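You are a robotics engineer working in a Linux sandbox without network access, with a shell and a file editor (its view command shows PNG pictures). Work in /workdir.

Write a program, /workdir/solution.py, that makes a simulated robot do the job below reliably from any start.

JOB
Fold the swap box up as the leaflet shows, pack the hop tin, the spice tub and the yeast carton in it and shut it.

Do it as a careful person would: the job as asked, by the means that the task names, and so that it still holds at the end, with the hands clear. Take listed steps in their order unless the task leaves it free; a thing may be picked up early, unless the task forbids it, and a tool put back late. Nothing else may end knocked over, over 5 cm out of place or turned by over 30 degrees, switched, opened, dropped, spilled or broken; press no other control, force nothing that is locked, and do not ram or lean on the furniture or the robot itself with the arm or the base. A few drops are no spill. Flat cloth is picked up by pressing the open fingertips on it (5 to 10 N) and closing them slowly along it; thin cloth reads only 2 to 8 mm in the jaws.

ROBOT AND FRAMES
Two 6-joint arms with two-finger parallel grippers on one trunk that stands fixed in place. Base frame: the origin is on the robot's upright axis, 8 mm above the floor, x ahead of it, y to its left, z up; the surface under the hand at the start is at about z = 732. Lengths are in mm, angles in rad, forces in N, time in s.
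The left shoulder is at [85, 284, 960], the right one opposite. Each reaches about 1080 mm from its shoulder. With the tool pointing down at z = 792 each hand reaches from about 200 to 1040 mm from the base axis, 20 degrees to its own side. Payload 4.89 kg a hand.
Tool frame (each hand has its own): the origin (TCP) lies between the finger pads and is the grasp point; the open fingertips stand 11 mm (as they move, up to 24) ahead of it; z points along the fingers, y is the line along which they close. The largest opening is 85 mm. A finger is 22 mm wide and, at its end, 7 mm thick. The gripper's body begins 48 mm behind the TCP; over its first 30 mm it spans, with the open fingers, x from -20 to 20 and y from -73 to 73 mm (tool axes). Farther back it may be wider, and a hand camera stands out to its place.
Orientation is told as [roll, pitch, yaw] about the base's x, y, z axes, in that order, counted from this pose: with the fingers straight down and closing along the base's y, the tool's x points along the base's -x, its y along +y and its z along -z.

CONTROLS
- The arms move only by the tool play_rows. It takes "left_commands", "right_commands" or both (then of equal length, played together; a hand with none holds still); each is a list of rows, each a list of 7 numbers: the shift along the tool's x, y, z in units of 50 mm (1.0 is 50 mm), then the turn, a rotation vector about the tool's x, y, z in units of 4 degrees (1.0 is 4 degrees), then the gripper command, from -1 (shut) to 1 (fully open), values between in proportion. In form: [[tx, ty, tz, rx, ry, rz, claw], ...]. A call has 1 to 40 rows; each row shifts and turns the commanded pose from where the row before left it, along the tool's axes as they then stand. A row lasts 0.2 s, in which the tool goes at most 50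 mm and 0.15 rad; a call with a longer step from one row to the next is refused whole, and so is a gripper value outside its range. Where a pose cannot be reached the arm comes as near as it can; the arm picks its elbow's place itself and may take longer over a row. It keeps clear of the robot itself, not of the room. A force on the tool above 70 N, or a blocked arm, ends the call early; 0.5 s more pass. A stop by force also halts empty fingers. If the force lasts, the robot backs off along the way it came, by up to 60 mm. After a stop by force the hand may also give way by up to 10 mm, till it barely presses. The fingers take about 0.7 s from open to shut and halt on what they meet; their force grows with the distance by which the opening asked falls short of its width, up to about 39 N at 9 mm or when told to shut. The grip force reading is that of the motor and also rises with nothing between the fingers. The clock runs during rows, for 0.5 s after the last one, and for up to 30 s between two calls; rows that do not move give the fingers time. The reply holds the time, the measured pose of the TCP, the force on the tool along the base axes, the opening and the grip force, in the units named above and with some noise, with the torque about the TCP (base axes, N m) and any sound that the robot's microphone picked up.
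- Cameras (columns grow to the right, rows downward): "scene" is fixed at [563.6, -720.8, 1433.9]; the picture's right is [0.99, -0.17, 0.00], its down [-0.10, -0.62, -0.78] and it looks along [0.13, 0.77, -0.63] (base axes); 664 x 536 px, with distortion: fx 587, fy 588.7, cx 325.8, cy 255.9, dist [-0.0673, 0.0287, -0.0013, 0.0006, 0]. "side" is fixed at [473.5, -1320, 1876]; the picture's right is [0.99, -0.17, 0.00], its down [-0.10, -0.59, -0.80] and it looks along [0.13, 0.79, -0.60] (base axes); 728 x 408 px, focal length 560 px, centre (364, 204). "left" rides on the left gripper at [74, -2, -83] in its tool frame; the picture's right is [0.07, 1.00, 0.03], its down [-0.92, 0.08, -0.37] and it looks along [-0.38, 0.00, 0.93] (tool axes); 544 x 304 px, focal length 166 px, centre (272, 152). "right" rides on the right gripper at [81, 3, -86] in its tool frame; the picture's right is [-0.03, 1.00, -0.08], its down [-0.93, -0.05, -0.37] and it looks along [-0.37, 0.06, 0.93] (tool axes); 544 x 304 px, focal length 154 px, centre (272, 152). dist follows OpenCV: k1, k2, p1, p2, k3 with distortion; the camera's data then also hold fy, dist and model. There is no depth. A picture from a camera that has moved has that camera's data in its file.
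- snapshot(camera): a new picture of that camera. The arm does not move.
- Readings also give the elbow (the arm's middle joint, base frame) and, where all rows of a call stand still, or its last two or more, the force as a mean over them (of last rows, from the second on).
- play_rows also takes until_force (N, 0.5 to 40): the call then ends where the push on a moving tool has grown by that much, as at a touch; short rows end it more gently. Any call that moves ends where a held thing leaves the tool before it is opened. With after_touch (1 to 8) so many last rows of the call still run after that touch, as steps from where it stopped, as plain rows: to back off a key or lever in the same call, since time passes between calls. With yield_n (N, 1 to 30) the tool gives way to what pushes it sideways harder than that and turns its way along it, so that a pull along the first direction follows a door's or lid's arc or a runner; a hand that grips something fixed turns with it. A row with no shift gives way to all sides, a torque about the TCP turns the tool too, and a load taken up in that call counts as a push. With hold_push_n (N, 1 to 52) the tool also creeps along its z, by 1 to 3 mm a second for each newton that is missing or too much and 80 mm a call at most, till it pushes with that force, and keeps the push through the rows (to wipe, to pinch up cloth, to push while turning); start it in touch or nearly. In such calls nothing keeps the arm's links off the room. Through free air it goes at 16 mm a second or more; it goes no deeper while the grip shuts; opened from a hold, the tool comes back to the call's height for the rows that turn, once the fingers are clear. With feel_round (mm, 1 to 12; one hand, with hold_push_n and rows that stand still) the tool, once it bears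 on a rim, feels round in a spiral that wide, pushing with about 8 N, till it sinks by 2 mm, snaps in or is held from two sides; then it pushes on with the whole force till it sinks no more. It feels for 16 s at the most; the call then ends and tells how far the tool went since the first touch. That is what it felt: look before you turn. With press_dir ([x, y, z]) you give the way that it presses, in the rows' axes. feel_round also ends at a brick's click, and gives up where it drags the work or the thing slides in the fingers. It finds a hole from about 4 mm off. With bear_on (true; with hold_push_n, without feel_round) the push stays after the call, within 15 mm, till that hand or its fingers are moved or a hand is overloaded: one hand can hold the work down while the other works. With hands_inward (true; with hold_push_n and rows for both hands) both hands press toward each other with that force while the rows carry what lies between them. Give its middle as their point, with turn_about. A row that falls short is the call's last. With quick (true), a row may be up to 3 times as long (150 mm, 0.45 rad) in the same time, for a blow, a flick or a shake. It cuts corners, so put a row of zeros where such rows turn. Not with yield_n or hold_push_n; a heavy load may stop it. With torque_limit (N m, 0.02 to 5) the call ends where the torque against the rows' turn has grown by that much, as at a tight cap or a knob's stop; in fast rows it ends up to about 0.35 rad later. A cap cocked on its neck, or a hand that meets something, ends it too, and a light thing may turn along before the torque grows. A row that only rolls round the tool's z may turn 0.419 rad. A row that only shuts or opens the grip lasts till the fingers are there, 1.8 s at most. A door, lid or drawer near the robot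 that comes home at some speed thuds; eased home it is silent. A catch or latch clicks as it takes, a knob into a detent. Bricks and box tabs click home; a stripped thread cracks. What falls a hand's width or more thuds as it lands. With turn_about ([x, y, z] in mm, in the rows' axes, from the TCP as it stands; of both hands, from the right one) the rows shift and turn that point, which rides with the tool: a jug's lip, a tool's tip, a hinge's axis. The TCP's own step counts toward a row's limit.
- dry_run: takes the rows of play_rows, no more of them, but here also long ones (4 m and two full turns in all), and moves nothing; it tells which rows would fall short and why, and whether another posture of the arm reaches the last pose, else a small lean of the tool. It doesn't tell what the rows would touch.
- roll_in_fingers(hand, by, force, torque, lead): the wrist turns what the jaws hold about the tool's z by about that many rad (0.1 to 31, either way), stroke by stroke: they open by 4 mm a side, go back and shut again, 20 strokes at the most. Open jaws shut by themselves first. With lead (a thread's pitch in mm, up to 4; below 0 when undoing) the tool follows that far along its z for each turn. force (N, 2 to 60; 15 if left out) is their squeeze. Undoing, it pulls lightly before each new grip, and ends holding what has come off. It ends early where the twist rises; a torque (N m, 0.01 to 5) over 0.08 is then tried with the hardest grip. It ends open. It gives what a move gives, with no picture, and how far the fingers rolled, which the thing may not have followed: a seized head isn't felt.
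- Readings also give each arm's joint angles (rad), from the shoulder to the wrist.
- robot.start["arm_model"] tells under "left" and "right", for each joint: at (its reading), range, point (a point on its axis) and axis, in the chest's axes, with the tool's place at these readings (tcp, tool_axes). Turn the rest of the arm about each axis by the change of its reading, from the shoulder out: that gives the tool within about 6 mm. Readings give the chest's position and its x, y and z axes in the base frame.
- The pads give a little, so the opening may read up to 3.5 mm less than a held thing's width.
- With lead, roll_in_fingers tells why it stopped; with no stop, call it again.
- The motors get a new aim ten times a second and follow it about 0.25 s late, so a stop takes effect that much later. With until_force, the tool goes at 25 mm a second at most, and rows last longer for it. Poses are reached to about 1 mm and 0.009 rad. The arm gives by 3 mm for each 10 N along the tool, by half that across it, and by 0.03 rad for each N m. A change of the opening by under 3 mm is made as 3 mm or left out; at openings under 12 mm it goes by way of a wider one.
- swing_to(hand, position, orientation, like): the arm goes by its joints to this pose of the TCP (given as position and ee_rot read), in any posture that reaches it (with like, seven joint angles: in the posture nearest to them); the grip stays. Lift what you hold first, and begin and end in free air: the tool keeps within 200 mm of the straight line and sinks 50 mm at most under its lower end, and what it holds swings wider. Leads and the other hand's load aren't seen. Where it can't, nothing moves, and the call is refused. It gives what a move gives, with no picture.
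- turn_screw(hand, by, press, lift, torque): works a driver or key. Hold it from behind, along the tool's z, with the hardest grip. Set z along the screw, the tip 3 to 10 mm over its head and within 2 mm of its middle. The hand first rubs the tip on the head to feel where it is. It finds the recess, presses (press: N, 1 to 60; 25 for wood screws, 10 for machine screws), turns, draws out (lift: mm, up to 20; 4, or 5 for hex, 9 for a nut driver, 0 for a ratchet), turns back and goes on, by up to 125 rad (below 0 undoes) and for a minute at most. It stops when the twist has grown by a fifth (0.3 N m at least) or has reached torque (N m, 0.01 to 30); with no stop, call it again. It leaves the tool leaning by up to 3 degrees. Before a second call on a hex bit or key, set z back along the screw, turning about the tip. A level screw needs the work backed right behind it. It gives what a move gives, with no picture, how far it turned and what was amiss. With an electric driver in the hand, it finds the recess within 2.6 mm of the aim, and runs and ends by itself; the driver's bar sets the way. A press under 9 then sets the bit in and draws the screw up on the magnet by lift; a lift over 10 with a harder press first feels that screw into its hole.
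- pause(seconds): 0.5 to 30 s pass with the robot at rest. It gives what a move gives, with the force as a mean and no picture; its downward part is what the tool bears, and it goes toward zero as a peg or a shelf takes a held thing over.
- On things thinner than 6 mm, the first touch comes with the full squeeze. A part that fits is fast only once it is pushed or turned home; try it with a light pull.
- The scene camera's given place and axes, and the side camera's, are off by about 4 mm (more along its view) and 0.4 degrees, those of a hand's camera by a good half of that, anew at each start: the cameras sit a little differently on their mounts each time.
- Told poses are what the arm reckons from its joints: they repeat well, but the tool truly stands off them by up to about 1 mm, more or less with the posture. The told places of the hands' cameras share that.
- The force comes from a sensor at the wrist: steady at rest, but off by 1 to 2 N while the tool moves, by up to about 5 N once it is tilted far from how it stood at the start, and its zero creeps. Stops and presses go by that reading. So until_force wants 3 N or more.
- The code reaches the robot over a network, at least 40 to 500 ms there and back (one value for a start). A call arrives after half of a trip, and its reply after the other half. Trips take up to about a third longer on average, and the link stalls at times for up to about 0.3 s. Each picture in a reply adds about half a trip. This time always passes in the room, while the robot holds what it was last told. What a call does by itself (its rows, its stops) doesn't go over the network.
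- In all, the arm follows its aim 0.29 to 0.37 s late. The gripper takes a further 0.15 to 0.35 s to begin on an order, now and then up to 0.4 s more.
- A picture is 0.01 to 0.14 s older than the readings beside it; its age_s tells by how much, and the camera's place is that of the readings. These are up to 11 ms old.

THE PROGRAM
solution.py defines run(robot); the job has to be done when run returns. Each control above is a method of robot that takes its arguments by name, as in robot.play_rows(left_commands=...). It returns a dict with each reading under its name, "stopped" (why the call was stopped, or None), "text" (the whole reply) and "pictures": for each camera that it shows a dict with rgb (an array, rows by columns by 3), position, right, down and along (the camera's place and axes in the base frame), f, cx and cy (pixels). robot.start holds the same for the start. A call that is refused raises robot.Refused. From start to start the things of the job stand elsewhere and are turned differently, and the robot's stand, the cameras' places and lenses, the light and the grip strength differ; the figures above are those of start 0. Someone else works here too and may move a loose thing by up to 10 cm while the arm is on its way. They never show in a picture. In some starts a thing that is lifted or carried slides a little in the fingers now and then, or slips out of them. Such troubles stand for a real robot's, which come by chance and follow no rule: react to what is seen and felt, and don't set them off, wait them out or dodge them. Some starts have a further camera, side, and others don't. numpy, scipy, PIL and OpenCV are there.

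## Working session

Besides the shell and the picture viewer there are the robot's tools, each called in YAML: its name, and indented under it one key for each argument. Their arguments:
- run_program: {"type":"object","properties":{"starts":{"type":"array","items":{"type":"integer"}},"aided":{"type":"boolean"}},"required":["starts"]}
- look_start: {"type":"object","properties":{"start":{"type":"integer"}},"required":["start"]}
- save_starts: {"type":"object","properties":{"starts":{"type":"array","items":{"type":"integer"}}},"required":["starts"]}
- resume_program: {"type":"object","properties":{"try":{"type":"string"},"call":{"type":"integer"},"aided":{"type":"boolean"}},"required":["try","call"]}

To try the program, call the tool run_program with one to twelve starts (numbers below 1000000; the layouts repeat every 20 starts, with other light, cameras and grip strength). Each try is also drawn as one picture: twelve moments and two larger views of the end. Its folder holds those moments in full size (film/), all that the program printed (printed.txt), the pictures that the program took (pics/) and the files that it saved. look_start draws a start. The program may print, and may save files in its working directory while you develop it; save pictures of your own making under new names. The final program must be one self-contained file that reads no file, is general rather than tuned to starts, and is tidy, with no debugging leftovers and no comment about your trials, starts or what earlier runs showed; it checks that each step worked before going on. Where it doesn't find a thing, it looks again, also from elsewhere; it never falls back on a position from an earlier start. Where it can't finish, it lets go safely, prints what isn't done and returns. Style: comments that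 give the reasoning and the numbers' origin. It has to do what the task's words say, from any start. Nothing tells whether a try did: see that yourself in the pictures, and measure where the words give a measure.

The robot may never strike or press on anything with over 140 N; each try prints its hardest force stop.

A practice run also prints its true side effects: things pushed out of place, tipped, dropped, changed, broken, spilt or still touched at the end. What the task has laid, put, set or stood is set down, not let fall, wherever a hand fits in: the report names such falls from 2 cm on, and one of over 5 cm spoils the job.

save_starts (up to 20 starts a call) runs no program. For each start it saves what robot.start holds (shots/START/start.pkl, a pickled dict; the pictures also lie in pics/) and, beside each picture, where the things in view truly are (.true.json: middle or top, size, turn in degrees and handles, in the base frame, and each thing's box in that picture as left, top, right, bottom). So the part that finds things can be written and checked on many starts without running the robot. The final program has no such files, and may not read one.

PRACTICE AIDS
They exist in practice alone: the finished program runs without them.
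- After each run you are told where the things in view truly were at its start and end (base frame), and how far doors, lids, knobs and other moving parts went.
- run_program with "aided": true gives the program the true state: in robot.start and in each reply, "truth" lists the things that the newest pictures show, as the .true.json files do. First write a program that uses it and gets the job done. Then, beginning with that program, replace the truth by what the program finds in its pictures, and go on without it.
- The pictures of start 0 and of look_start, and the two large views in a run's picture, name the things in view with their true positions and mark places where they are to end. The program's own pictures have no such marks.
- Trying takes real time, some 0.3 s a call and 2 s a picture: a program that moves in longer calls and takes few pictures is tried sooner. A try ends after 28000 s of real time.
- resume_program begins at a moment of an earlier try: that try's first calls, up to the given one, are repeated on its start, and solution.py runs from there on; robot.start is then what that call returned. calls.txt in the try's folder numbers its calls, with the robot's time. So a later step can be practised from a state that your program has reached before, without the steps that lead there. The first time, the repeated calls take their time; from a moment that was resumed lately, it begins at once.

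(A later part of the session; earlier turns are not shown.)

run_program:
  starts: [200,201,202,203,204,205,206,207,208,209]

```text
start 200: the program ran to its end; ended at 706 s after 312 calls; force stops 0; side effects: none; picture: runs/054_start200/film.png
truly, at the start (base frame, mm): swap box middle [659.0, 117.0, 734.0], turned -140.0 degrees; hop tin middle [678.0, 395.0, 743.0], turned 141.0 degrees; swap box inside top [660.0, 116.0, 735.0], turned -140.0 degrees; spice tub middle [574.0, 366.0, 743.0], turned 111.0 degrees; yeast carton middle [729.0, -290.0, 742.0], turned 155.0 degrees; swap box right back ear middle [643.0, -38.0, 734.0], turned to 0.0 degrees (shut 90.0, open 0.0); swap box right lid wing middle [720.0, -113.0, 734.0], turned to 0.0 degrees (shut 90.0, open 0.0); swap box right side middle [573.0, 44.0, 734.0], turned to -0.0 degrees (shut 90.0, open 0.0); swap box back wall middle [729.0, 34.0, 734.0], turned to -0.0 degrees (shut 90.0, open 0.0); swap box lid middle [796.0, -44.0, 734.0], turned to 0.0 degrees (shut 90.0, open 0.0); swap box lid flap middle [859.0, -119.0, 734.0], turned to 0.0 degrees (shut 90.0, open 0.0); swap box right front ear middle [504.0, 126.0, 734.0], turned to -0.0 degrees (shut 90.0, open 0.0); swap box left back ear middle [815.0, 108.0, 734.0], turned to 0.0 degrees (shut 90.0, open 0.0); swap box left lid wing middle [876.0, 19.0, 734.0], turned to 0.0 degrees (shut 90.0, open 0.0); swap box left front ear middle [676.0, 272.0, 734.0], turned to -0.0 degrees (shut 90.0, open 0.0); swap box front wall middle [589.0, 200.0, 734.0], turned to -0.0 degrees (shut 90.0, open 0.0)
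truly, at the end (base frame, mm): swap box middle [623.0, 86.0, 734.0], turned -167.0 degrees; hop tin middle [659.0, 104.0, 746.0], turned 139.0 degrees; swap box inside top [624.0, 84.0, 735.0], turned -167.0 degrees; spice tub middle [581.0, 87.0, 746.0], turned 124.0 degrees; yeast carton middle [637.0, 41.0, 745.0], turned -167.0 degrees; swap box wall top middle [606.0, 162.0, 786.0], turned to 94.2 degrees (shut 90.0, open 0.0); swap box front wall middle [605.0, 166.0, 760.0], turned to 89.5 degrees (shut 90.0, open 0.0); swap box back wall middle [642.0, 5.0, 760.0], turned to 87.8 degrees (shut 90.0, open 0.0); swap box inner wall middle [607.0, 159.0, 760.0], turned to 85.0 degrees (shut 90.0, open 0.0); swap box lid flap middle [608.0, 154.0, 758.0], turned to 85.1 degrees (shut 90.0, open 0.0); swap box right front ear middle [550.0, 150.0, 760.0], turned to 89.6 degrees (shut 90.0, open 0.0); swap box left front ear middle [662.0, 175.0, 760.0], turned to 89.6 degrees (shut 90.0, open 0.0); swap box left back ear middle [696.0, 22.0, 760.0], turned to 89.5 degrees (shut 90.0, open 0.0); swap box right back ear middle [585.0, -3.0, 760.0], turned to 89.5 degrees (shut 90.0, open 0.0); swap box lid middle [625.0, 79.0, 783.0], turned to 94.7 degrees (shut 90.0, open 0.0); swap box right lid wing middle [546.0, 64.0, 763.0], turned to 94.5 degrees (shut 90.0, open 0.0)
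truly, parts that move: swap box right back ear turns from 90 (shut) to 0 (open) degrees: 0 at the start, -55.8 to 148.2 on the way, 89.5 at the end; swap box right lid wing turns from 90 (shut) to 0 (open) degrees: 0 at the start, 0 to 160.8 on the way, 94.5 at the end; swap box right side turns from 90 (shut) to 0 (open) degrees: -0 at the start, -0 to 154 on the way, 90.2 at the end; swap box back wall turns from 90 (shut) to 0 (open) degrees: -0 at the start, -0.1 to 90.5 on the way, 87.8 at the end; swap box lid turns from 90 (shut) to 0 (open) degrees: 0 at the start, 0 to 94.7 on the way, 94.7 at the end; swap box lid flap turns from 90 (shut) to 0 (open) degrees: 0 at the start, 0 to 100.6 on the way, 85.1 at the end; swap box right front ear turns from 90 (shut) to 0 (open) degrees: -0 at the start, -55.9 to 147 on the way, 89.6 at the end; swap box left back ear turns from 90 (shut) to 0 (open) degrees: 0 at the start, -39.4 to 145.8 on the way, 89.5 at the end
The box is folded, packed and shut.

start 201: the program ran to its end; ended at 666 s after 275 calls; force stops 0; side effects: none; picture: runs/054_start201/film.png
truly, at the start (base frame, mm): swap box middle [629.0, 36.0, 737.0], turned -157.0 degrees; hop tin middle [570.0, 422.0, 747.0], turned 108.0 degrees; swap box inside top [630.0, 35.0, 739.0], turned -157.0 degrees; spice tub middle [719.0, 303.0, 747.0], turned 117.0 degrees; yeast carton middle [848.0, -360.0, 746.0], turned 137.0 degrees; swap box right back ear middle [567.0, -107.0, 737.0], turned to 0.0 degrees (shut 90.0, open 0.0); swap box right lid wing middle [618.0, -201.0, 737.0], turned to 0.0 degrees (shut 90.0, open 0.0); swap box right side middle [525.0, -8.0, 737.0], turned to -0.0 degrees (shut 90.0,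 open 0.0); swap box back wall middle [671.0, -64.0, 737.0], turned to -0.0 degrees (shut 90.0, open 0.0); swap box lid middle [711.0, -159.0, 737.0], turned to 0.0 degrees (shut 90.0, open 0.0); swap box lid flap middle [749.0, -249.0, 737.0], turned to 0.0 degrees (shut 90.0, open 0.0); swap box right front ear middle [484.0, 92.0, 737.0], turned to -0.0 degrees (shut 90.0, open 0.0); swap box left back ear middle [775.0, -19.0, 737.0], turned to 0.0 degrees (shut 90.0, open 0.0); swap box left lid wing middle [807.0, -122.0, 737.0], turned to 0.0 degrees (shut 90.0, open 0.0); swap box inner wall middle [565.0, 191.0, 737.0], turned to -0.0 degrees (shut 90.0, open 0.0); swap box front wall middle [588.0, 136.0, 737.0], turned to -0.0 degrees (shut 90.0, open 0.0)
truly, at the end (base frame, mm): swap box middle [634.0, 9.0, 737.0], turned -169.0 degrees; hop tin middle [671.0, 25.0, 750.0], turned 119.0 degrees; swap box inside top [635.0, 7.0, 739.0], turned -169.0 degrees; spice tub middle [592.0, 10.0, 750.0], turned 128.0 degrees; yeast carton middle [646.0, -37.0, 749.0], turned -170.0 degrees; swap box wall top middle [620.0, 86.0, 790.0], turned to 94.7 degrees (shut 90.0, open 0.0); swap box front wall middle [619.0, 89.0, 764.0], turned to 89.5 degrees (shut 90.0, open 0.0); swap box back wall middle [650.0, -72.0, 764.0], turned to 87.8 degrees (shut 90.0, open 0.0); swap box inner wall middle [621.0, 82.0, 764.0], turned to 84.5 degrees (shut 90.0, open 0.0); swap box lid flap middle [622.0, 78.0, 762.0], turned to 85.0 degrees (shut 90.0, open 0.0); swap box right front ear middle [564.0, 76.0, 764.0], turned to 89.6 degrees (shut 90.0, open 0.0); swap box left front ear middle [676.0, 97.0, 764.0], turned to 89.6 degrees (shut 90.0, open 0.0); swap box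 right back ear middle [593.0, -79.0, 764.0], turned to 89.5 degrees (shut 90.0, open 0.0); swap box left back ear middle [705.0, -58.0, 764.0], turned to 89.5 degrees (shut 90.0, open 0.0); swap box lid middle [636.0, 2.0, 787.0], turned to 94.7 degrees (shut 90.0, open 0.0); swap box right lid wing middle [556.0, -10.0, 767.0], turned to 93.3 degrees (shut 90.0, open 0.0)
truly, parts that move: swap box right back ear turns from 90 (shut) to 0 (open) degrees: 0 at the start, -51 to 147.4 on the way, 89.5 at the end; swap box right lid wing turns from 90 (shut) to 0 (open) degrees: 0 at the start, 0 to 159.1 on the way, 93.3 at the end; swap box right side turns from 90 (shut) to 0 (open) degrees: -0 at the start, -0 to 152.6 on the way, 90 at the end; swap box back wall turns from 90 (shut) to 0 (open) degrees: -0 at the start, -0.1 to 90.5 on the way, 87.8 at the end; swap box lid turns from 90 (shut) to 0 (open) degrees: 0 at the start, 0 to 94.7 on the way, 94.7 at the end; swap box lid flap turns from 90 (shut) to 0 (open) degrees: 0 at the start, 0 to 95.6 on the way, 85 at the end; swap box right front ear turns from 90 (shut) to 0 (open) degrees: -0 at the start, -51 to 147.9 on the way, 89.6 at the end; swap box left back ear turns from 90 (shut) to 0 (open) degrees: 0 at the start, -41.1 to 146 on the way, 89.5 at the end
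The box is folded, packed and shut.

start 202: the program ran to its end; ended at 710 s after 317 calls; force stops 0; side effects: none; picture: runs/054_start202/film.png
truly, at the start (base frame, mm): swap box middle [561.0, -7.0, 738.0], turned -27.0 degrees; hop tin middle [474.0, 451.0, 747.0], turned 119.0 degrees; swap box inside top [562.0, -5.0, 739.0], turned -27.0 degrees; spice tub middle [681.0, -218.0, 747.0], turned 115.0 degrees; yeast carton middle [425.0, 267.0, 747.0], turned -53.0 degrees; swap box left lid wing middle [568.0, 231.0, 738.0], turned to 0.0 degrees (shut 90.0, open 0.0); marmalade jar middle [621.0, 601.0, 790.0], turned 113.0 degrees; swap box lid flap middle [703.0, 269.0, 738.0], turned to 0.0 degrees (shut 90.0, open 0.0); swap box lid middle [658.0, 181.0, 738.0], turned to 0.0 degrees (shut 90.0, open 0.0); swap box left back ear middle [510.0, 141.0, 738.0], turned to 0.0 degrees (shut 90.0, open 0.0); swap box right front ear middle [613.0, -154.0, 738.0], turned to -0.0 degrees (shut 90.0, open 0.0); swap box right side middle [662.0, -58.0, 738.0], turned to -0.0 degrees (shut 90.0, open 0.0); swap box front wall middle [512.0, -103.0, 738.0], turned to -0.0 degrees (shut 90.0, open 0.0); swap box wall top middle [498.0, -130.0, 738.0], turned to -0.0 degrees (shut 90.0, open 0.0); swap box inner wall middle [485.0, -156.0, 738.0], turned to -0.0 degrees (shut 90.0, open 0.0); swap box back wall middle [611.0, 90.0, 738.0], turned to -0.0 degrees (shut 90.0, open 0.0)
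truly, at the end (base frame, mm): swap box middle [598.0, -107.0, 738.0], turned -1.0 degrees; hop tin middle [639.0, -118.0, 750.0], turned 118.0 degrees; yeast carton middle [601.0, -60.0, 750.0], turned -1.0 degrees; swap box wall top middle [596.0, -185.0, 791.0], turned to 92.1 degrees (shut 90.0, open 0.0); swap box front wall middle [596.0, -188.0, 765.0], turned to 89.5 degrees (shut 90.0, open 0.0); swap box back wall middle [600.0, -24.0, 765.0], turned to 87.8 degrees (shut 90.0, open 0.0); swap box lid flap middle [597.0, -177.0, 762.0], turned to 85.0 degrees (shut 90.0, open 0.0); swap box left front ear middle [539.0, -184.0, 764.0], turned to 89.6 degrees (shut 90.0, open 0.0); swap box left back ear middle [543.0, -27.0, 764.0], turned to 89.5 degrees (shut 90.0, open 0.0); swap box lid middle [598.0, -100.0, 788.0], turned to 94.7 degrees (shut 90.0, open 0.0); swap box right lid wing middle [678.0, -104.0, 767.0], turned to 95.3 degrees (shut 90.0, open 0.0); swap box left lid wing middle [518.0, -100.0, 767.0], turned to 95.3 degrees (shut 90.0, open 0.0); swap box left side middle [512.0, -105.0, 765.0], turned to 90.1 degrees (shut 90.0, open 0.0); swap box right side middle [685.0, -109.0, 765.0], turned to 89.7 degrees (shut 90.0, open 0.0); leaflet middle [905.0, 105.0, 869.0], turned -87.0 degrees
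truly, parts that move: swap box left lid wing turns from 90 (shut) to 0 (open) degrees: 0 at the start, 0 to 161.9 on the way, 95.3 at the end; swap box lid flap turns from 90 (shut) to 0 (open) degrees: 0 at the start, 0 to 99.8 on the way, 85 at the end; swap box lid turns from 90 (shut) to 0 (open) degrees: 0 at the start, 0 to 94.7 on the way, 94.7 at the end; swap box left back ear turns from 90 (shut) to 0 (open) degrees: 0 at the start, -52.5 to 148.5 on the way, 89.5 at the end; swap box right front ear turns from 90 (shut) to 0 (open) degrees: -0 at the start, -43.8 to 144.8 on the way, 89.6 at the end; swap box right side turns from 90 (shut) to 0 (open) degrees: -0 at the start, -0 to 150.8 on the way, 89.7 at the end; swap box front wall turns from 90 (shut) to 0 (open) degrees: -0 at the start, -0 to 90.6 on the way, 89.5 at the end; swap box wall top turns from 90 (shut) to 0 (open) degrees: -0 at the start, -0 to 97.7 on the way, 92.1 at the end
The box is folded, packed and shut.

start 203: the program ran to its end; ended at 666 s after 281 calls; force stops 0; side effects: none; picture: runs/054_start203/film.png
truly, at the start (base frame, mm): swap box middle [568.0, 27.0, 751.0], turned -160.0 degrees; hop tin middle [487.0, 363.0, 760.0], turned 44.0 degrees; swap box inside top [568.0, 25.0, 753.0], turned -160.0 degrees; spice tub middle [503.0, -379.0, 760.0], turned 165.0 degrees; yeast carton middle [632.0, 408.0, 760.0], turned -14.0 degrees; swap box lid flap middle [675.0, -263.0, 751.0], turned to 0.0 degrees (shut 90.0, open 0.0); swap box lid middle [641.0, -171.0, 751.0], turned to 0.0 degrees (shut 90.0, open 0.0); swap box left lid wing middle [738.0, -139.0, 751.0], turned to 0.0 degrees (shut 90.0, open 0.0); swap box right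 lid wing middle [546.0, -210.0, 751.0], turned to 0.0 degrees (shut 90.0, open 0.0); swap box back wall middle [605.0, -75.0, 751.0], turned to -0.0 degrees (shut 90.0, open 0.0); swap box left back ear middle [711.0, -35.0, 751.0], turned to 0.0 degrees (shut 90.0, open 0.0); swap box inner wall middle [510.0, 184.0, 751.0], turned to -0.0 degrees (shut 90.0, open 0.0); swap box wall top middle [520.0, 157.0, 751.0], turned to -0.0 degrees (shut 90.0, open 0.0); swap box right back ear middle [499.0, -113.0, 751.0], turned to 0.0 degrees (shut 90.0, open 0.0); swap box front wall middle [530.0, 129.0, 751.0], turned to -0.0 degrees (shut 90.0, open 0.0); swap box left front ear middle [637.0, 167.0, 751.0], turned to -0.0 degrees (shut 90.0, open 0.0)
truly, at the end (base frame, mm): swap box middle [562.0, 55.0, 751.0], turned 173.0 degrees; hop tin middle [602.0, 59.0, 763.0], turned 37.0 degrees; swap box inside top [562.0, 54.0, 753.0], turned 173.0 degrees; spice tub middle [525.0, 70.0, 763.0], turned 158.0 degrees; yeast carton middle [556.0, 8.0, 763.0], turned 173.0 degrees; swap box wall top middle [572.0, 133.0, 804.0], turned to 94.8 degrees (shut 90.0, open 0.0); swap box front wall middle [572.0, 137.0, 778.0], turned to 89.5 degrees (shut 90.0, open 0.0); swap box back wall middle [552.0, -27.0, 778.0], turned to 87.8 degrees (shut 90.0, open 0.0); swap box inner wall middle [572.0, 129.0, 778.0], turned to 84.4 degrees (shut 90.0, open 0.0); swap box lid flap middle [571.0, 125.0, 776.0], turned to 85.0 degrees (shut 90.0, open 0.0); swap box right front ear middle [515.0, 140.0, 778.0], turned to 89.6 degrees (shut 90.0, open 0.0); swap box left front ear middle [629.0, 126.0, 778.0], turned to 89.6 degrees (shut 90.0, open 0.0); swap box right back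 ear middle [496.0, -15.0, 778.0], turned to 89.5 degrees (shut 90.0, open 0.0); swap box left back ear middle [609.0, -30.0, 778.0], turned to 89.5 degrees (shut 90.0, open 0.0); swap box lid middle [561.0, 48.0, 801.0], turned to 94.7 degrees (shut 90.0, open 0.0); swap box right lid wing middle [482.0, 61.0, 780.0], turned to 94.8 degrees (shut 90.0, open 0.0)
truly, parts that move: swap box lid flap turns from 90 (shut) to 0 (open) degrees: 0 at the start, 0 to 98.7 on the way, 85 at the end; swap box lid turns from 90 (shut) to 0 (open) degrees: 0 at the start, 0 to 94.7 on the way, 94.7 at the end; swap box left lid wing turns from 90 (shut) to 0 (open) degrees: 0 at the start, 0 to 162 on the way, 95.6 at the end; swap box right lid wing turns from 90 (shut) to 0 (open) degrees: 0 at the start, 0 to 160.9 on the way, 94.8 at the end; swap box back wall turns from 90 (shut) to 0 (open) degrees: -0 at the start, -0.1 to 90.5 on the way, 87.8 at the end; swap box left back ear turns from 90 (shut) to 0 (open) degrees: 0 at the start, -44.9 to 145.8 on the way, 89.5 at the end; swap box inner wall turns from 90 (shut) to 0 (open) degrees: -0 at the start, -0 to 110.9 on the way, 84.4 at the end; swap box wall top turns from 90 (shut) to 0 (open) degrees: -0 at the start, -0 to 97.6 on the way, 94.8 at the end
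The box is folded, packed and shut.

start 204: the program ran to its end; ended at 770 s after 293 calls; force stops 0; side effects: none; picture: runs/054_start204/film.png
truly, at the start (base frame, mm): swap box middle [587.0, 218.0, 740.0], turned -158.0 degrees; hop tin middle [579.0, -231.0, 750.0], turned -29.0 degrees; swap box inside top [588.0, 216.0, 742.0], turned -158.0 degrees; spice tub middle [414.0, 458.0, 751.0], turned -161.0 degrees; yeast carton middle [639.0, 656.0, 749.0], turned 153.0 degrees; swap box right back ear middle [522.0, 76.0, 740.0], turned to 0.0 degrees (shut 90.0, open 0.0); swap box inner wall middle [525.0, 374.0, 740.0], turned to -0.0 degrees (shut 90.0, open 0.0); swap box right lid wing middle [571.0, -19.0, 740.0], turned to 0.0 degrees (shut 90.0, open 0.0); swap box right side middle [482.0, 176.0, 740.0], turned to -0.0 degrees (shut 90.0, open 0.0); swap box wall top middle [536.0, 346.0, 740.0], turned to -0.0 degrees (shut 90.0, open 0.0); swap box front wall middle [547.0, 319.0, 740.0], turned to -0.0 degrees (shut 90.0, open 0.0); swap box back wall middle [627.0, 117.0, 740.0], turned to -0.0 degrees (shut 90.0, open 0.0); swap box right front ear middle [442.0, 276.0, 740.0], turned to -0.0 degrees (shut 90.0, open 0.0); swap box lid middle [665.0, 22.0, 740.0], turned to 0.0 degrees (shut 90.0, open 0.0); swap box left front ear middle [652.0, 360.0, 740.0], turned to -0.0 degrees (shut 90.0, open 0.0); swap box lid flap middle [702.0, -70.0, 740.0], turned to 0.0 degrees (shut 90.0, open 0.0)
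truly, at the end (base frame, mm): swap box middle [583.0, 216.0, 740.0], turned -175.0 degrees; hop tin middle [622.0, 230.0, 753.0], turned -26.0 degrees; swap box inside top [584.0, 214.0, 742.0], turned -175.0 degrees; spice tub middle [541.0, 222.0, 754.0], turned -157.0 degrees; yeast carton middle [589.0, 170.0, 752.0], turned -175.0 degrees; swap box wall top middle [577.0, 294.0, 793.0], turned to 94.4 degrees (shut 90.0, open 0.0); swap box front wall middle [576.0, 297.0, 767.0], turned to 89.5 degrees (shut 90.0, open 0.0); swap box back wall middle [591.0, 134.0, 767.0], turned to 87.8 degrees (shut 90.0, open 0.0); swap box inner wall middle [577.0, 290.0, 767.0], turned to 84.8 degrees (shut 90.0, open 0.0); swap box lid flap middle [577.0, 286.0, 765.0], turned to 85.0 degrees (shut 90.0, open 0.0); swap box right front ear middle [520.0, 289.0, 767.0], turned to 89.6 degrees (shut 90.0, open 0.0); swap box right back ear middle [533.0, 133.0, 767.0], turned to 89.5 degrees (shut 90.0, open 0.0); swap box left front ear middle [634.0, 299.0, 767.0], turned to 89.6 degrees (shut 90.0, open 0.0); swap box left back ear middle [647.0, 143.0, 767.0], turned to 89.5 degrees (shut 90.0, open 0.0); swap box lid middle [584.0, 209.0, 790.0], turned to 94.7 degrees (shut 90.0, open 0.0); swap box right lid wing middle [503.0, 204.0, 769.0], turned to 93.7 degrees (shut 90.0, open 0.0)
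truly, parts that move: swap box right back ear turns from 90 (shut) to 0 (open) degrees: 0 at the start, -53.1 to 146.8 on the way, 89.5 at the end; swap box inner wall turns from 90 (shut) to 0 (open) degrees: -0 at the start, -1.4 to 110.3 on the way, 84.8 at the end; swap box right lid wing turns from 90 (shut) to 0 (open) degrees: 0 at the start, 0 to 158.8 on the way, 93.7 at the end; swap box right side turns from 90 (shut) to 0 (open) degrees: -0 at the start, -0 to 153.2 on the way, 90 at the end; swap box wall top turns from 90 (shut) to 0 (open) degrees: -0 at the start, -0 to 97.4 on the way, 94.4 at the end; swap box front wall turns from 90 (shut) to 0 (open) degrees: -0 at the start, -0 to 90.5 on the way, 89.5 at the end; swap box back wall turns from 90 (shut) to 0 (open) degrees: -0 at the start, -0.1 to 90.5 on the way, 87.8 at the end; swap box right front ear turns from 90 (shut) to 0 (open) degrees: -0 at the start, -53.1 to 149 on the way, 89.6 at the end
The box is folded, packed and shut.

start 205: the program ran to its end; ended at 745 s after 292 calls; force stops 0; side effects: none; picture: runs/054_start205/film.png
truly, at the start (base frame, mm): swap box middle [542.0, 6.0, 736.0], turned -25.0 degrees; hop tin middle [634.0, 414.0, 747.0], turned 8.0 degrees; swap box inside top [542.0, 8.0, 738.0], turned -25.0 degrees; spice tub middle [701.0, -253.0, 746.0], turned -43.0 degrees; yeast carton middle [537.0, 519.0, 745.0], turned -12.0 degrees; swap box front wall middle [496.0, -92.0, 736.0], turned to -0.0 degrees (shut 90.0, open 0.0); swap box right front ear middle [598.0, -139.0, 736.0], turned to -0.0 degrees (shut 90.0, open 0.0); swap box wall top middle [483.0, -119.0, 736.0], turned to -0.0 degrees (shut 90.0, open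 0.0); swap box inner wall middle [471.0, -146.0, 736.0], turned to -0.0 degrees (shut 90.0, open 0.0); swap box right side middle [644.0, -42.0, 736.0], turned to -0.0 degrees (shut 90.0, open 0.0); swap box left front ear middle [394.0, -43.0, 736.0], turned to -0.0 degrees (shut 90.0, open 0.0); disc case middle [729.0, 650.0, 797.0], turned 145.0 degrees; swap box left side middle [439.0, 54.0, 736.0], turned to -0.0 degrees (shut 90.0, open 0.0); swap box back wall middle [587.0, 104.0, 736.0], turned to -0.0 degrees (shut 90.0, open 0.0); swap box right back ear middle [690.0, 56.0, 736.0], turned to 0.0 degrees (shut 90.0, open 0.0); swap box left back ear middle [485.0, 152.0, 736.0], turned to 0.0 degrees (shut 90.0, open 0.0)
truly, at the end (base frame, mm): swap box middle [581.0, 21.0, 736.0], turned 13.0 degrees; hop tin middle [622.0, 22.0, 750.0], turned 22.0 degrees; swap box inside top [580.0, 23.0, 738.0], turned 13.0 degrees; spice tub middle [542.0, 2.0, 749.0], turned -30.0 degrees; yeast carton middle [572.0, 68.0, 748.0], turned 13.0 degrees; swap box wall top middle [598.0, -55.0, 789.0], turned to 94.7 degrees (shut 90.0, open 0.0); swap box front wall middle [599.0, -59.0, 763.0], turned to 89.5 degrees (shut 90.0, open 0.0); swap box back wall middle [562.0, 102.0, 763.0], turned to 87.8 degrees (shut 90.0, open 0.0); swap box inner wall middle [597.0, -52.0, 763.0], turned to 84.5 degrees (shut 90.0, open 0.0); swap box lid flap middle [596.0, -47.0, 761.0], turned to 85.0 degrees (shut 90.0, open 0.0); swap box right front ear middle [654.0, -42.0, 763.0], turned to 89.6 degrees (shut 90.0, open 0.0); swap box left front ear middle [542.0, -68.0, 763.0], turned to 89.6 degrees (shut 90.0, open 0.0); swap box right back ear middle [619.0, 110.0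, 763.0], turned to 89.5 degrees (shut 90.0, open 0.0); swap box left back ear middle [508.0, 85.0, 763.0], turned to 89.5 degrees (shut 90.0, open 0.0); swap box lid middle [579.0, 28.0, 786.0], turned to 94.7 degrees (shut 90.0, open 0.0); swap box right lid wing middle [658.0, 44.0, 766.0], turned to 95.2 degrees (shut 90.0, open 0.0)
truly, parts that move: swap box front wall turns from 90 (shut) to 0 (open) degrees: -0 at the start, -0 to 90.5 on the way, 89.5 at the end; swap box right front ear turns from 90 (shut) to 0 (open) degrees: -0 at the start, -49.8 to 145 on the way, 89.6 at the end; swap box wall top turns from 90 (shut) to 0 (open) degrees: -0 at the start, -0 to 98.1 on the way, 94.7 at the end; swap box inner wall turns from 90 (shut) to 0 (open) degrees: -0 at the start, -1.4 to 111.1 on the way, 84.5 at the end; swap box right side turns from 90 (shut) to 0 (open) degrees: -0 at the start, -0 to 152.3 on the way, 90 at the end; swap box left front ear turns from 90 (shut) to 0 (open) degrees: -0 at the start, -55.8 to 148 on the way, 89.6 at the end; swap box left side turns from 90 (shut) to 0 (open) degrees: -0 at the start, -0 to 154 on the way, 90 at the end; swap box back wall turns from 90 (shut) to 0 (open) degrees: -0 at the start, -0.1 to 90.5 on the way, 87.8 at the end
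The box is folded, packed and shut.

start 206: the program ran to its end; ended at 653 s after 279 calls; force stops 0; side effects: none; picture: runs/054_start206/film.png
truly, at the start (base frame, mm): swap box middle [788.0, 97.0, 745.0], turned -178.0 degrees; hop tin middle [788.0, -437.0, 755.0], turned -143.0 degrees; swap box inside top [788.0, 95.0, 747.0], turned -178.0 degrees; spice tub middle [699.0, 404.0, 754.0], turned -45.0 degrees; yeast carton middle [831.0, 387.0, 754.0], turned 122.0 degrees; swap box right lid wing middle [692.0, -121.0, 745.0], turned to 0.0 degrees (shut 90.0, open 0.0); swap box right back ear middle [678.0, -14.0, 745.0], turned to 0.0 degrees (shut 90.0, open 0.0); swap box right front ear middle [671.0, 201.0, 745.0], turned to -0.0 degrees (shut 90.0, open 0.0); screen cleaner middle [712.0, 559.0, 814.0], turned -47.0 degrees; swap box lid flap middle [797.0, -213.0, 745.0], turned to 0.0 degrees (shut 90.0, open 0.0); swap box lid middle [794.0, -114.0, 745.0], turned to 0.0 degrees (shut 90.0, open 0.0); swap box inner wall middle [782.0, 264.0, 745.0], turned to -0.0 degrees (shut 90.0, open 0.0); swap box right side middle [674.0, 93.0, 745.0], turned to -0.0 degrees (shut 90.0, open 0.0); swap box back wall middle [791.0, -11.0, 745.0], turned to -0.0 degrees (shut 90.0, open 0.0); swap box wall top middle [783.0, 235.0, 745.0], turned to -0.0 degrees (shut 90.0, open 0.0); swap box front wall middle [784.0, 205.0, 745.0], turned to -0.0 degrees (shut 90.0, open 0.0)
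truly, at the end (base frame, mm): swap box middle [700.0, 78.0, 745.0], turned -178.0 degrees; hop tin middle [740.0, 89.0, 758.0], turned -141.0 degrees; swap box inside top [700.0, 76.0, 747.0], turned -178.0 degrees; spice tub middle [659.0, 86.0, 757.0], turned -43.0 degrees; yeast carton middle [703.0, 33.0, 757.0], turned -178.0 degrees; swap box wall top middle [697.0, 156.0, 798.0], turned to 94.8 degrees (shut 90.0, open 0.0); swap box front wall middle [696.0, 159.0, 772.0], turned to 89.5 degrees (shut 90.0, open 0.0); swap box back wall middle [703.0, -5.0, 772.0], turned to 87.8 degrees (shut 90.0, open 0.0); swap box inner wall middle [697.0, 152.0, 771.0], turned to 84.5 degrees (shut 90.0, open 0.0); swap box lid flap middle [697.0, 148.0, 769.0], turned to 85.0 degrees (shut 90.0, open 0.0); swap box left front ear middle [754.0, 158.0, 772.0], turned to 89.6 degrees (shut 90.0, open 0.0); swap box right back ear middle [646.0, -3.0, 772.0], turned to 89.5 degrees (shut 90.0, open 0.0); swap box left back ear middle [760.0, 2.0, 772.0], turned to 89.5 degrees (shut 90.0, open 0.0); swap box lid middle [700.0, 71.0, 795.0], turned to 94.7 degrees (shut 90.0, open 0.0); swap box right lid wing middle [619.0, 70.0, 774.0], turned to 93.7 degrees (shut 90.0, open 0.0); swap box left lid wing middle [780.0, 76.0, 774.0], turned to 94.2 degrees (shut 90.0, open 0.0)
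truly, parts that move: swap box right lid wing turns from 90 (shut) to 0 (open) degrees: 0 at the start, 0 to 159.4 on the way, 93.7 at the end; swap box right back ear turns from 90 (shut) to 0 (open) degrees: 0 at the start, -53.5 to 147.5 on the way, 89.5 at the end; swap box right front ear turns from 90 (shut) to 0 (open) degrees: -0 at the start, -53.6 to 147 on the way, 89.6 at the end; swap box lid flap turns from 90 (shut) to 0 (open) degrees: 0 at the start, 0 to 98.8 on the way, 85 at the end; swap box lid turns from 90 (shut) to 0 (open) degrees: 0 at the start, 0 to 94.7 on the way, 94.7 at the end; swap box inner wall turns from 90 (shut) to 0 (open) degrees: -0 at the start, -0.1 to 111.3 on the way, 84.5 at the end; swap box right side turns from 90 (shut) to 0 (open) degrees: -0 at the start, -0 to 153.3 on the way, 90.1 at the end; swap box back wall turns from 90 (shut) to 0 (open) degrees: -0 at the start, -0.1 to 90.5 on the way, 87.8 at the end
The box is folded, packed and shut.

start 207: the program ran to its end; ended at 813 s after 331 calls; force stops 0; side effects: none; picture: runs/054_start207/film.png
truly, at the start (base frame, mm): swap box middle [654.0, -229.0, 749.0], turned 31.0 degrees; hop tin middle [907.0, 169.0, 758.0], turned 85.0 degrees; swap box inside top [653.0, -227.0, 750.0], turned 31.0 degrees; spice tub middle [516.0, -501.0, 757.0], turned -171.0 degrees; yeast carton middle [712.0, 118.0, 757.0], turned -27.0 degrees; swap box lid flap middle [493.0, 36.0, 749.0], turned to 0.0 degrees (shut 90.0, open 0.0); swap box right lid wing middle [630.0, 8.0, 749.0], turned to 0.0 degrees (shut 90.0, open 0.0); swap box lid middle [544.0, -48.0, 749.0], turned to -0.0 degrees (shut 90.0, open 0.0); swap box left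 front ear middle [613.0, -379.0, 749.0], turned to -0.0 degrees (shut 90.0, open 0.0); swap box left lid wing middle [455.0, -99.0, 749.0], turned to 0.0 degrees (shut 90.0, open 0.0); swap box left side middle [557.0, -288.0, 749.0], turned to 0.0 degrees (shut 90.0, open 0.0); swap box right back ear middle [694.0, -78.0, 749.0], turned to 0.0 degrees (shut 90.0, open 0.0); swap box back wall middle [597.0, -136.0, 749.0], turned to -0.0 degrees (shut 90.0, open 0.0); swap box wall top middle [726.0, -347.0, 749.0], turned to -0.0 degrees (shut 90.0, open 0.0); swap box front wall middle [710.0, -321.0, 749.0], turned to -0.0 degrees (shut 90.0, open 0.0); swap box inner wall middle [741.0, -372.0, 749.0], turned to -0.0 degrees (shut 90.0, open 0.0)
truly, at the end (base frame, mm): swap box middle [649.0, -117.0, 749.0], turned -9.0 degrees; hop tin middle [694.0, -143.0, 761.0], turned 174.0 degrees; spice tub middle [616.0, -135.0, 760.0], turned -175.0 degrees; swap box wall top middle [636.0, -195.0, 802.0], turned to 94.5 degrees (shut 90.0, open 0.0); swap box back wall middle [662.0, -36.0, 775.0], turned to 87.8 degrees (shut 90.0, open 0.0); swap box front wall middle [635.0, -198.0, 775.0], turned to 89.5 degrees (shut 90.0, open 0.0); swap box inner wall middle [637.0, -191.0, 775.0], turned to 84.7 degrees (shut 90.0, open 0.0); swap box lid flap middle [637.0, -187.0, 773.0], turned to 85.0 degrees (shut 90.0, open 0.0); swap box right front ear middle [692.0, -204.0, 775.0], turned to 89.6 degrees (shut 90.0, open 0.0); swap box left back ear middle [605.0, -31.0, 775.0], turned to 89.5 degrees (shut 90.0, open 0.0); swap box left front ear middle [580.0, -185.0, 775.0], turned to 89.6 degrees (shut 90.0, open 0.0); swap box lid middle [650.0, -111.0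, 798.0], turned to 94.7 degrees (shut 90.0, open 0.0); swap box left lid wing middle [570.0, -100.0, 778.0], turned to 95.0 degrees (shut 90.0, open 0.0); swap box right lid wing middle [729.0, -126.0, 778.0], turned to 94.2 degrees (shut 90.0, open 0.0); swap box right side middle [734.0, -132.0, 775.0], turned to 89.8 degrees (shut 90.0, open 0.0); swap box left side middle [563.0, -103.0, 775.0], turned to 90.0 degrees (shut 90.0, open 0.0)
truly, parts that move: swap box lid flap turns from 90 (shut) to 0 (open) degrees: 0 at the start, 0 to 98.6 on the way, 85 at the end; swap box right lid wing turns from 90 (shut) to 0 (open) degrees: 0 at the start, 0 to 161.5 on the way, 94.2 at the end; swap box lid turns from 90 (shut) to 0 (open) degrees: -0 at the start, -0 to 94.7 on the way, 94.7 at the end; swap box left front ear turns from 90 (shut) to 0 (open) degrees: -0 at the start, -55.4 to 147.8 on the way, 89.6 at the end; swap box left lid wing turns from 90 (shut) to 0 (open) degrees: 0 at the start, 0 to 161.5 on the way, 95 at the end; swap box left side turns from 90 (shut) to 0 (open) degrees: 0 at the start, 0 to 153.8 on the way, 90 at the end; swap box right back ear turns from 90 (shut) to 0 (open) degrees: 0 at the start, -40.7 to 145.2 on the way, 89.5 at the end; swap box back wall turns from 90 (shut) to 0 (open) degrees: -0 at the start, -0.1 to 90.5 on the way, 87.8 at the end
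pack the hop tin: out of reach
The box is folded, packed and shut.

start 208: the program ran to its end; ended at 657 s after 274 calls; force stops 0; side effects: none; picture: runs/054_start208/film.png
truly, at the start (base frame, mm): swap box middle [550.0, 97.0, 746.0], turned 160.0 degrees; hop tin middle [654.0, 444.0, 756.0], turned -150.0 degrees; swap box inside top [549.0, 95.0, 747.0], turned 160.0 degrees; spice tub middle [498.0, -459.0, 755.0], turned 137.0 degrees; yeast carton middle [631.0, 365.0, 755.0], turned -114.0 degrees; swap box left lid wing middle [572.0, -140.0, 746.0], turned to 0.0 degrees (shut 90.0, open 0.0); swap box left back ear middle [619.0, -43.0, 746.0], turned to 0.0 degrees (shut 90.0, open 0.0); swap box lid middle [477.0, -102.0, 746.0], turned to 0.0 degrees (shut 90.0, open 0.0); swap box back wall middle [513.0, -5.0, 746.0], turned to -0.0 degrees (shut 90.0, open 0.0); swap box left side middle [656.0, 58.0, 746.0], turned to -0.0 degrees (shut 90.0, open 0.0); swap box lid flap middle [443.0, -194.0, 746.0], turned to 0.0 degrees (shut 90.0, open 0.0); winter ale bottle middle [818.0, 504.0, 860.0], turned 159.0 degrees; swap box inner wall middle [608.0, 254.0, 746.0], turned to -0.0 degrees (shut 90.0, open 0.0); swap box right front ear middle [481.0, 237.0, 746.0], turned to -0.0 degrees (shut 90.0, open 0.0); swap box wall top middle [597.0, 226.0, 746.0], turned to -0.0 degrees (shut 90.0, open 0.0); empty beer bottle middle [964.0, -283.0, 859.0], turned -144.0 degrees
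truly, at the end (base frame, mm): swap box middle [608.0, 53.0, 746.0], turned 179.0 degrees; hop tin middle [644.0, 64.0, 759.0], turned 165.0 degrees; swap box inside top [608.0, 52.0, 747.0], turned 179.0 degrees; spice tub middle [570.0, 64.0, 758.0], turned 136.0 degrees; yeast carton middle [606.0, 8.0, 758.0], turned 179.0 degrees; swap box wall top middle [609.0, 132.0, 799.0], turned to 94.4 degrees (shut 90.0, open 0.0); swap box front wall middle [609.0, 135.0, 773.0], turned to 89.5 degrees (shut 90.0, open 0.0); swap box inner wall middle [609.0, 128.0, 772.0], turned to 84.8 degrees (shut 90.0, open 0.0); swap box back wall middle [607.0, -29.0, 773.0], turned to 87.8 degrees (shut 90.0, open 0.0); swap box lid flap middle [609.0, 123.0, 770.0], turned to 85.0 degrees (shut 90.0, open 0.0); swap box right front ear middle [552.0, 133.0, 773.0], turned to 89.6 degrees (shut 90.0, open 0.0); swap box left front ear middle [666.0, 131.0, 773.0], turned to 89.6 degrees (shut 90.0, open 0.0); swap box left back ear middle [664.0, -26.0, 773.0], turned to 89.5 degrees (shut 90.0, open 0.0); swap box right back ear middle [550.0, -24.0, 773.0], turned to 89.5 degrees (shut 90.0, open 0.0); swap box lid middle [608.0, 46.0, 796.0], turned to 94.7 degrees (shut 90.0, open 0.0); swap box right lid wing middle [527.0, 50.0, 775.0], turned to 94.1 degrees (shut 90.0, open 0.0)
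truly, parts that move: swap box left lid wing turns from 90 (shut) to 0 (open) degrees: 0 at the start, 0 to 158.8 on the way, 93.3 at the end; swap box left back ear turns from 90 (shut) to 0 (open) degrees: 0 at the start, -43.7 to 146.8 on the way, 89.5 at the end; swap box lid turns from 90 (shut) to 0 (open) degrees: 0 at the start, 0 to 94.7 on the way, 94.7 at the end; swap box back wall turns from 90 (shut) to 0 (open) degrees: -0 at the start, -0.1 to 90.5 on the way, 87.8 at the end; swap box left side turns from 90 (shut) to 0 (open) degrees: -0 at the start, -0 to 150.7 on the way, 89.8 at the end; swap box lid flap turns from 90 (shut) to 0 (open) degrees: 0 at the start, 0 to 94.1 on the way, 85 at the end; swap box inner wall turns from 90 (shut) to 0 (open) degrees: -0 at the start, -1.4 to 110.2 on the way, 84.8 at the end; swap box right front ear turns from 90 (shut) to 0 (open) degrees: -0 at the start, -55.3 to 144.9 on the way, 89.6 at the end
The box is folded, packed and shut.

start 209: the program ran to its end; ended at 713 s after 310 calls; force stops 0; side effects: none; picture: runs/054_start209/film.png
truly, at the start (base frame, mm): swap box middle [573.0, 107.0, 744.0], turned 180.0 degrees; hop tin middle [662.0, -287.0, 752.0], turned 64.0 degrees; swap box inside top [573.0, 105.0, 745.0], turned 180.0 degrees; spice tub middle [723.0, 284.0, 754.0], turned 62.0 degrees; yeast carton middle [584.0, 375.0, 753.0], turned -66.0 degrees; swap box lid middle [572.0, -105.0, 744.0], turned to 0.0 degrees (shut 90.0, open 0.0); swap box right lid wing middle [470.0, -107.0, 744.0], turned to 0.0 degrees (shut 90.0, open 0.0); swap box back wall middle [573.0, -2.0, 744.0], turned to -0.0 degrees (shut 90.0, open 0.0); swap box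 lid flap middle [572.0, -203.0, 744.0], turned to 0.0 degrees (shut 90.0, open 0.0); swap box left lid wing middle [675.0, -108.0, 744.0], turned to 0.0 degrees (shut 90.0, open 0.0); winter ale bottle middle [835.0, 510.0, 858.0], turned 62.0 degrees; swap box right back ear middle [460.0, 0.0, 744.0], turned to 0.0 degrees (shut 90.0, open 0.0); swap box left back ear middle [686.0, -1.0, 744.0], turned to 0.0 degrees (shut 90.0, open 0.0); swap box inner wall middle [574.0, 274.0, 744.0], turned to -0.0 degrees (shut 90.0, open 0.0); swap box right side middle [460.0, 107.0, 744.0], turned to -0.0 degrees (shut 90.0, open 0.0); swap box wall top middle [574.0, 245.0, 744.0], turned to -0.0 degrees (shut 90.0, open 0.0)
truly, at the end (base frame, mm): swap box middle [633.0, -21.0, 744.0], turned -174.0 degrees; hop tin middle [672.0, -8.0, 755.0], turned 62.0 degrees; swap box inside top [633.0, -23.0, 745.0], turned -174.0 degrees; spice tub middle [591.0, -16.0, 757.0], turned 67.0 degrees; yeast carton middle [640.0, -68.0, 756.0], turned 6.0 degrees; swap box wall top middle [625.0, 57.0, 796.0], turned to 94.0 degrees (shut 90.0, open 0.0); swap box front wall middle [625.0, 60.0, 770.0], turned to 89.5 degrees (shut 90.0, open 0.0); swap box back wall middle [642.0, -103.0, 770.0], turned to 87.8 degrees (shut 90.0, open 0.0); swap box inner wall middle [625.0, 53.0, 770.0], turned to 85.2 degrees (shut 90.0, open 0.0); swap box lid flap middle [626.0, 49.0, 768.0], turned to 85.1 degrees (shut 90.0, open 0.0); swap box right front ear middle [568.0, 51.0, 770.0], turned to 89.6 degrees (shut 90.0, open 0.0); swap box left front ear middle [682.0, 63.0, 770.0], turned to 89.6 degrees (shut 90.0, open 0.0); swap box right back ear middle [585.0, -105.0, 770.0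], turned to 89.5 degrees (shut 90.0, open 0.0); swap box left back ear middle [698.0, -93.0, 770.0], turned to 89.5 degrees (shut 90.0, open 0.0); swap box lid middle [634.0, -28.0, 793.0], turned to 94.7 degrees (shut 90.0, open 0.0); swap box right lid wing middle [554.0, -34.0, 773.0], turned to 94.1 degrees (shut 90.0, open 0.0)
truly, parts that move: swap box lid turns from 90 (shut) to 0 (open) degrees: 0 at the start, 0 to 94.7 on the way, 94.7 at the end; swap box right lid wing turns from 90 (shut) to 0 (open) degrees: 0 at the start, 0 to 159.6 on the way, 94.1 at the end; swap box back wall turns from 90 (shut) to 0 (open) degrees: -0 at the start, -0.1 to 90.5 on the way, 87.8 at the end; swap box lid flap turns from 90 (shut) to 0 (open) degrees: 0 at the start, 0 to 99.3 on the way, 85.1 at the end; swap box left lid wing turns from 90 (shut) to 0 (open) degrees: 0 at the start, 0 to 160.2 on the way, 94.5 at the end; swap box right back ear turns from 90 (shut) to 0 (open) degrees: 0 at the start, -56.3 to 149.7 on the way, 89.5 at the end; swap box left back ear turns from 90 (shut) to 0 (open) degrees: 0 at the start, -43.7 to 144.5 on the way, 89.5 at the end; swap box inner wall turns from 90 (shut) to 0 (open) degrees: -0 at the start, -1.4 to 111.8 on the way, 85.2 at the end
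The box is folded, packed and shut.
```

```bash
cd /workdir && for d in runs/054_*; do echo "$d: $(cut -c1-160 $d/printed.txt | tr '\n' '|')"; done
```

```text
runs/054_start200: The box is folded, packed and shut.|
runs/054_start201: The box is folded, packed and shut.|
runs/054_start202: The box is folded, packed and shut.|
runs/054_start203: The box is folded, packed and shut.|
runs/054_start204: The box is folded, packed and shut.|
runs/054_start205: The box is folded, packed and shut.|
runs/054_start206: The box is folded, packed and shut.|
runs/054_start207: pack the hop tin: out of reach|The box is folded, packed and shut.|
runs/054_start208: The box is folded, packed and shut.|
runs/054_start209: The box is folded, packed and shut.|
```

```bash
cd /workdir; cp solution.py solution_054.py.txt; ls runs/054_start207/pics | grep png | tail -22 | tr '\n' ' '; ls runs/054_start207/film; awk '$1>=243 && $1<=275' runs/054_start207/calls.txt | tr '\n' ';'
cat > t/t19.py <<'E'
import glob,sys,numpy as np
from PIL import Image
ims=[]
for d in sorted(glob.glob('runs/%s_*'%sys.argv[1])):
    P=sorted(p for p in glob.glob(d+'/pics/*.png') if 'left' in p or 'right' in p)
    a=[np.array(Image.open(p).convert('RGB'))[110:290,182:362] for p in P[-4:-2]]
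    ims.append(np.hstack(a))
ims+=[ims[0]*0]*(-len(ims)%4)
Image.fromarray(np.vstack([np.hstack(ims[i:i+4]) for i in range(0,len(ims),4)])).save('tmp/a.png')
E
python3 t/t19.py 054
```

```text
240_right.png 255_left.png 256_right.png 270_left.png 271_right.png 282_left.png 283_right.png 289_left.png 291_left.png 307_left.png 309_left.png 320_left.png 326_right.png 328_right.png 339_right.png 345_left.png 347_left.png 359_left.png 361_left.png 362_right.png 380_left.png 381_right.png 00_0s.png
01_42s.png
02_64s.png
03_102s.png
04_129s.png
05_187s.png
06_242s.png
07_340s.png
08_430s.png
09_597s.png
10_702s.png
11_813s.png
243 617.7 s snapshot;244 619.4 s pause;245 619.6 s snapshot;246 621.2 s play_rows;247 624.1 s play_rows;248 625.6 s play_rows;249 627.1 s play_rows;250 633.1 s play_rows;251 642.0 s play_rows;252 645.7 s play_rows;253 647.6 s play_rows;254 649.6 s play_rows;255 651.2 s play_rows;256 652.5 s play_rows;257 655.4 s play_rows;258 657.3 s play_rows;259 658.8 s pause;260 659.0 s snapshot;261 660.8 s pause;262 661.0 s snapshot;263 662.7 s play_rows;264 665.6 s play_rows;265 667.0 s play_rows;266 668.9 s play_rows;267 672.0 s play_rows;268 673.8 s play_rows;269 676.7 s play_rows;270 678.4 s play_rows;271 680.0 s play_rows;272 680.3 s snapshot;273 686.0 s play_rows;274 687.2 s play_rows;275 689.9 s play_rows;
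```

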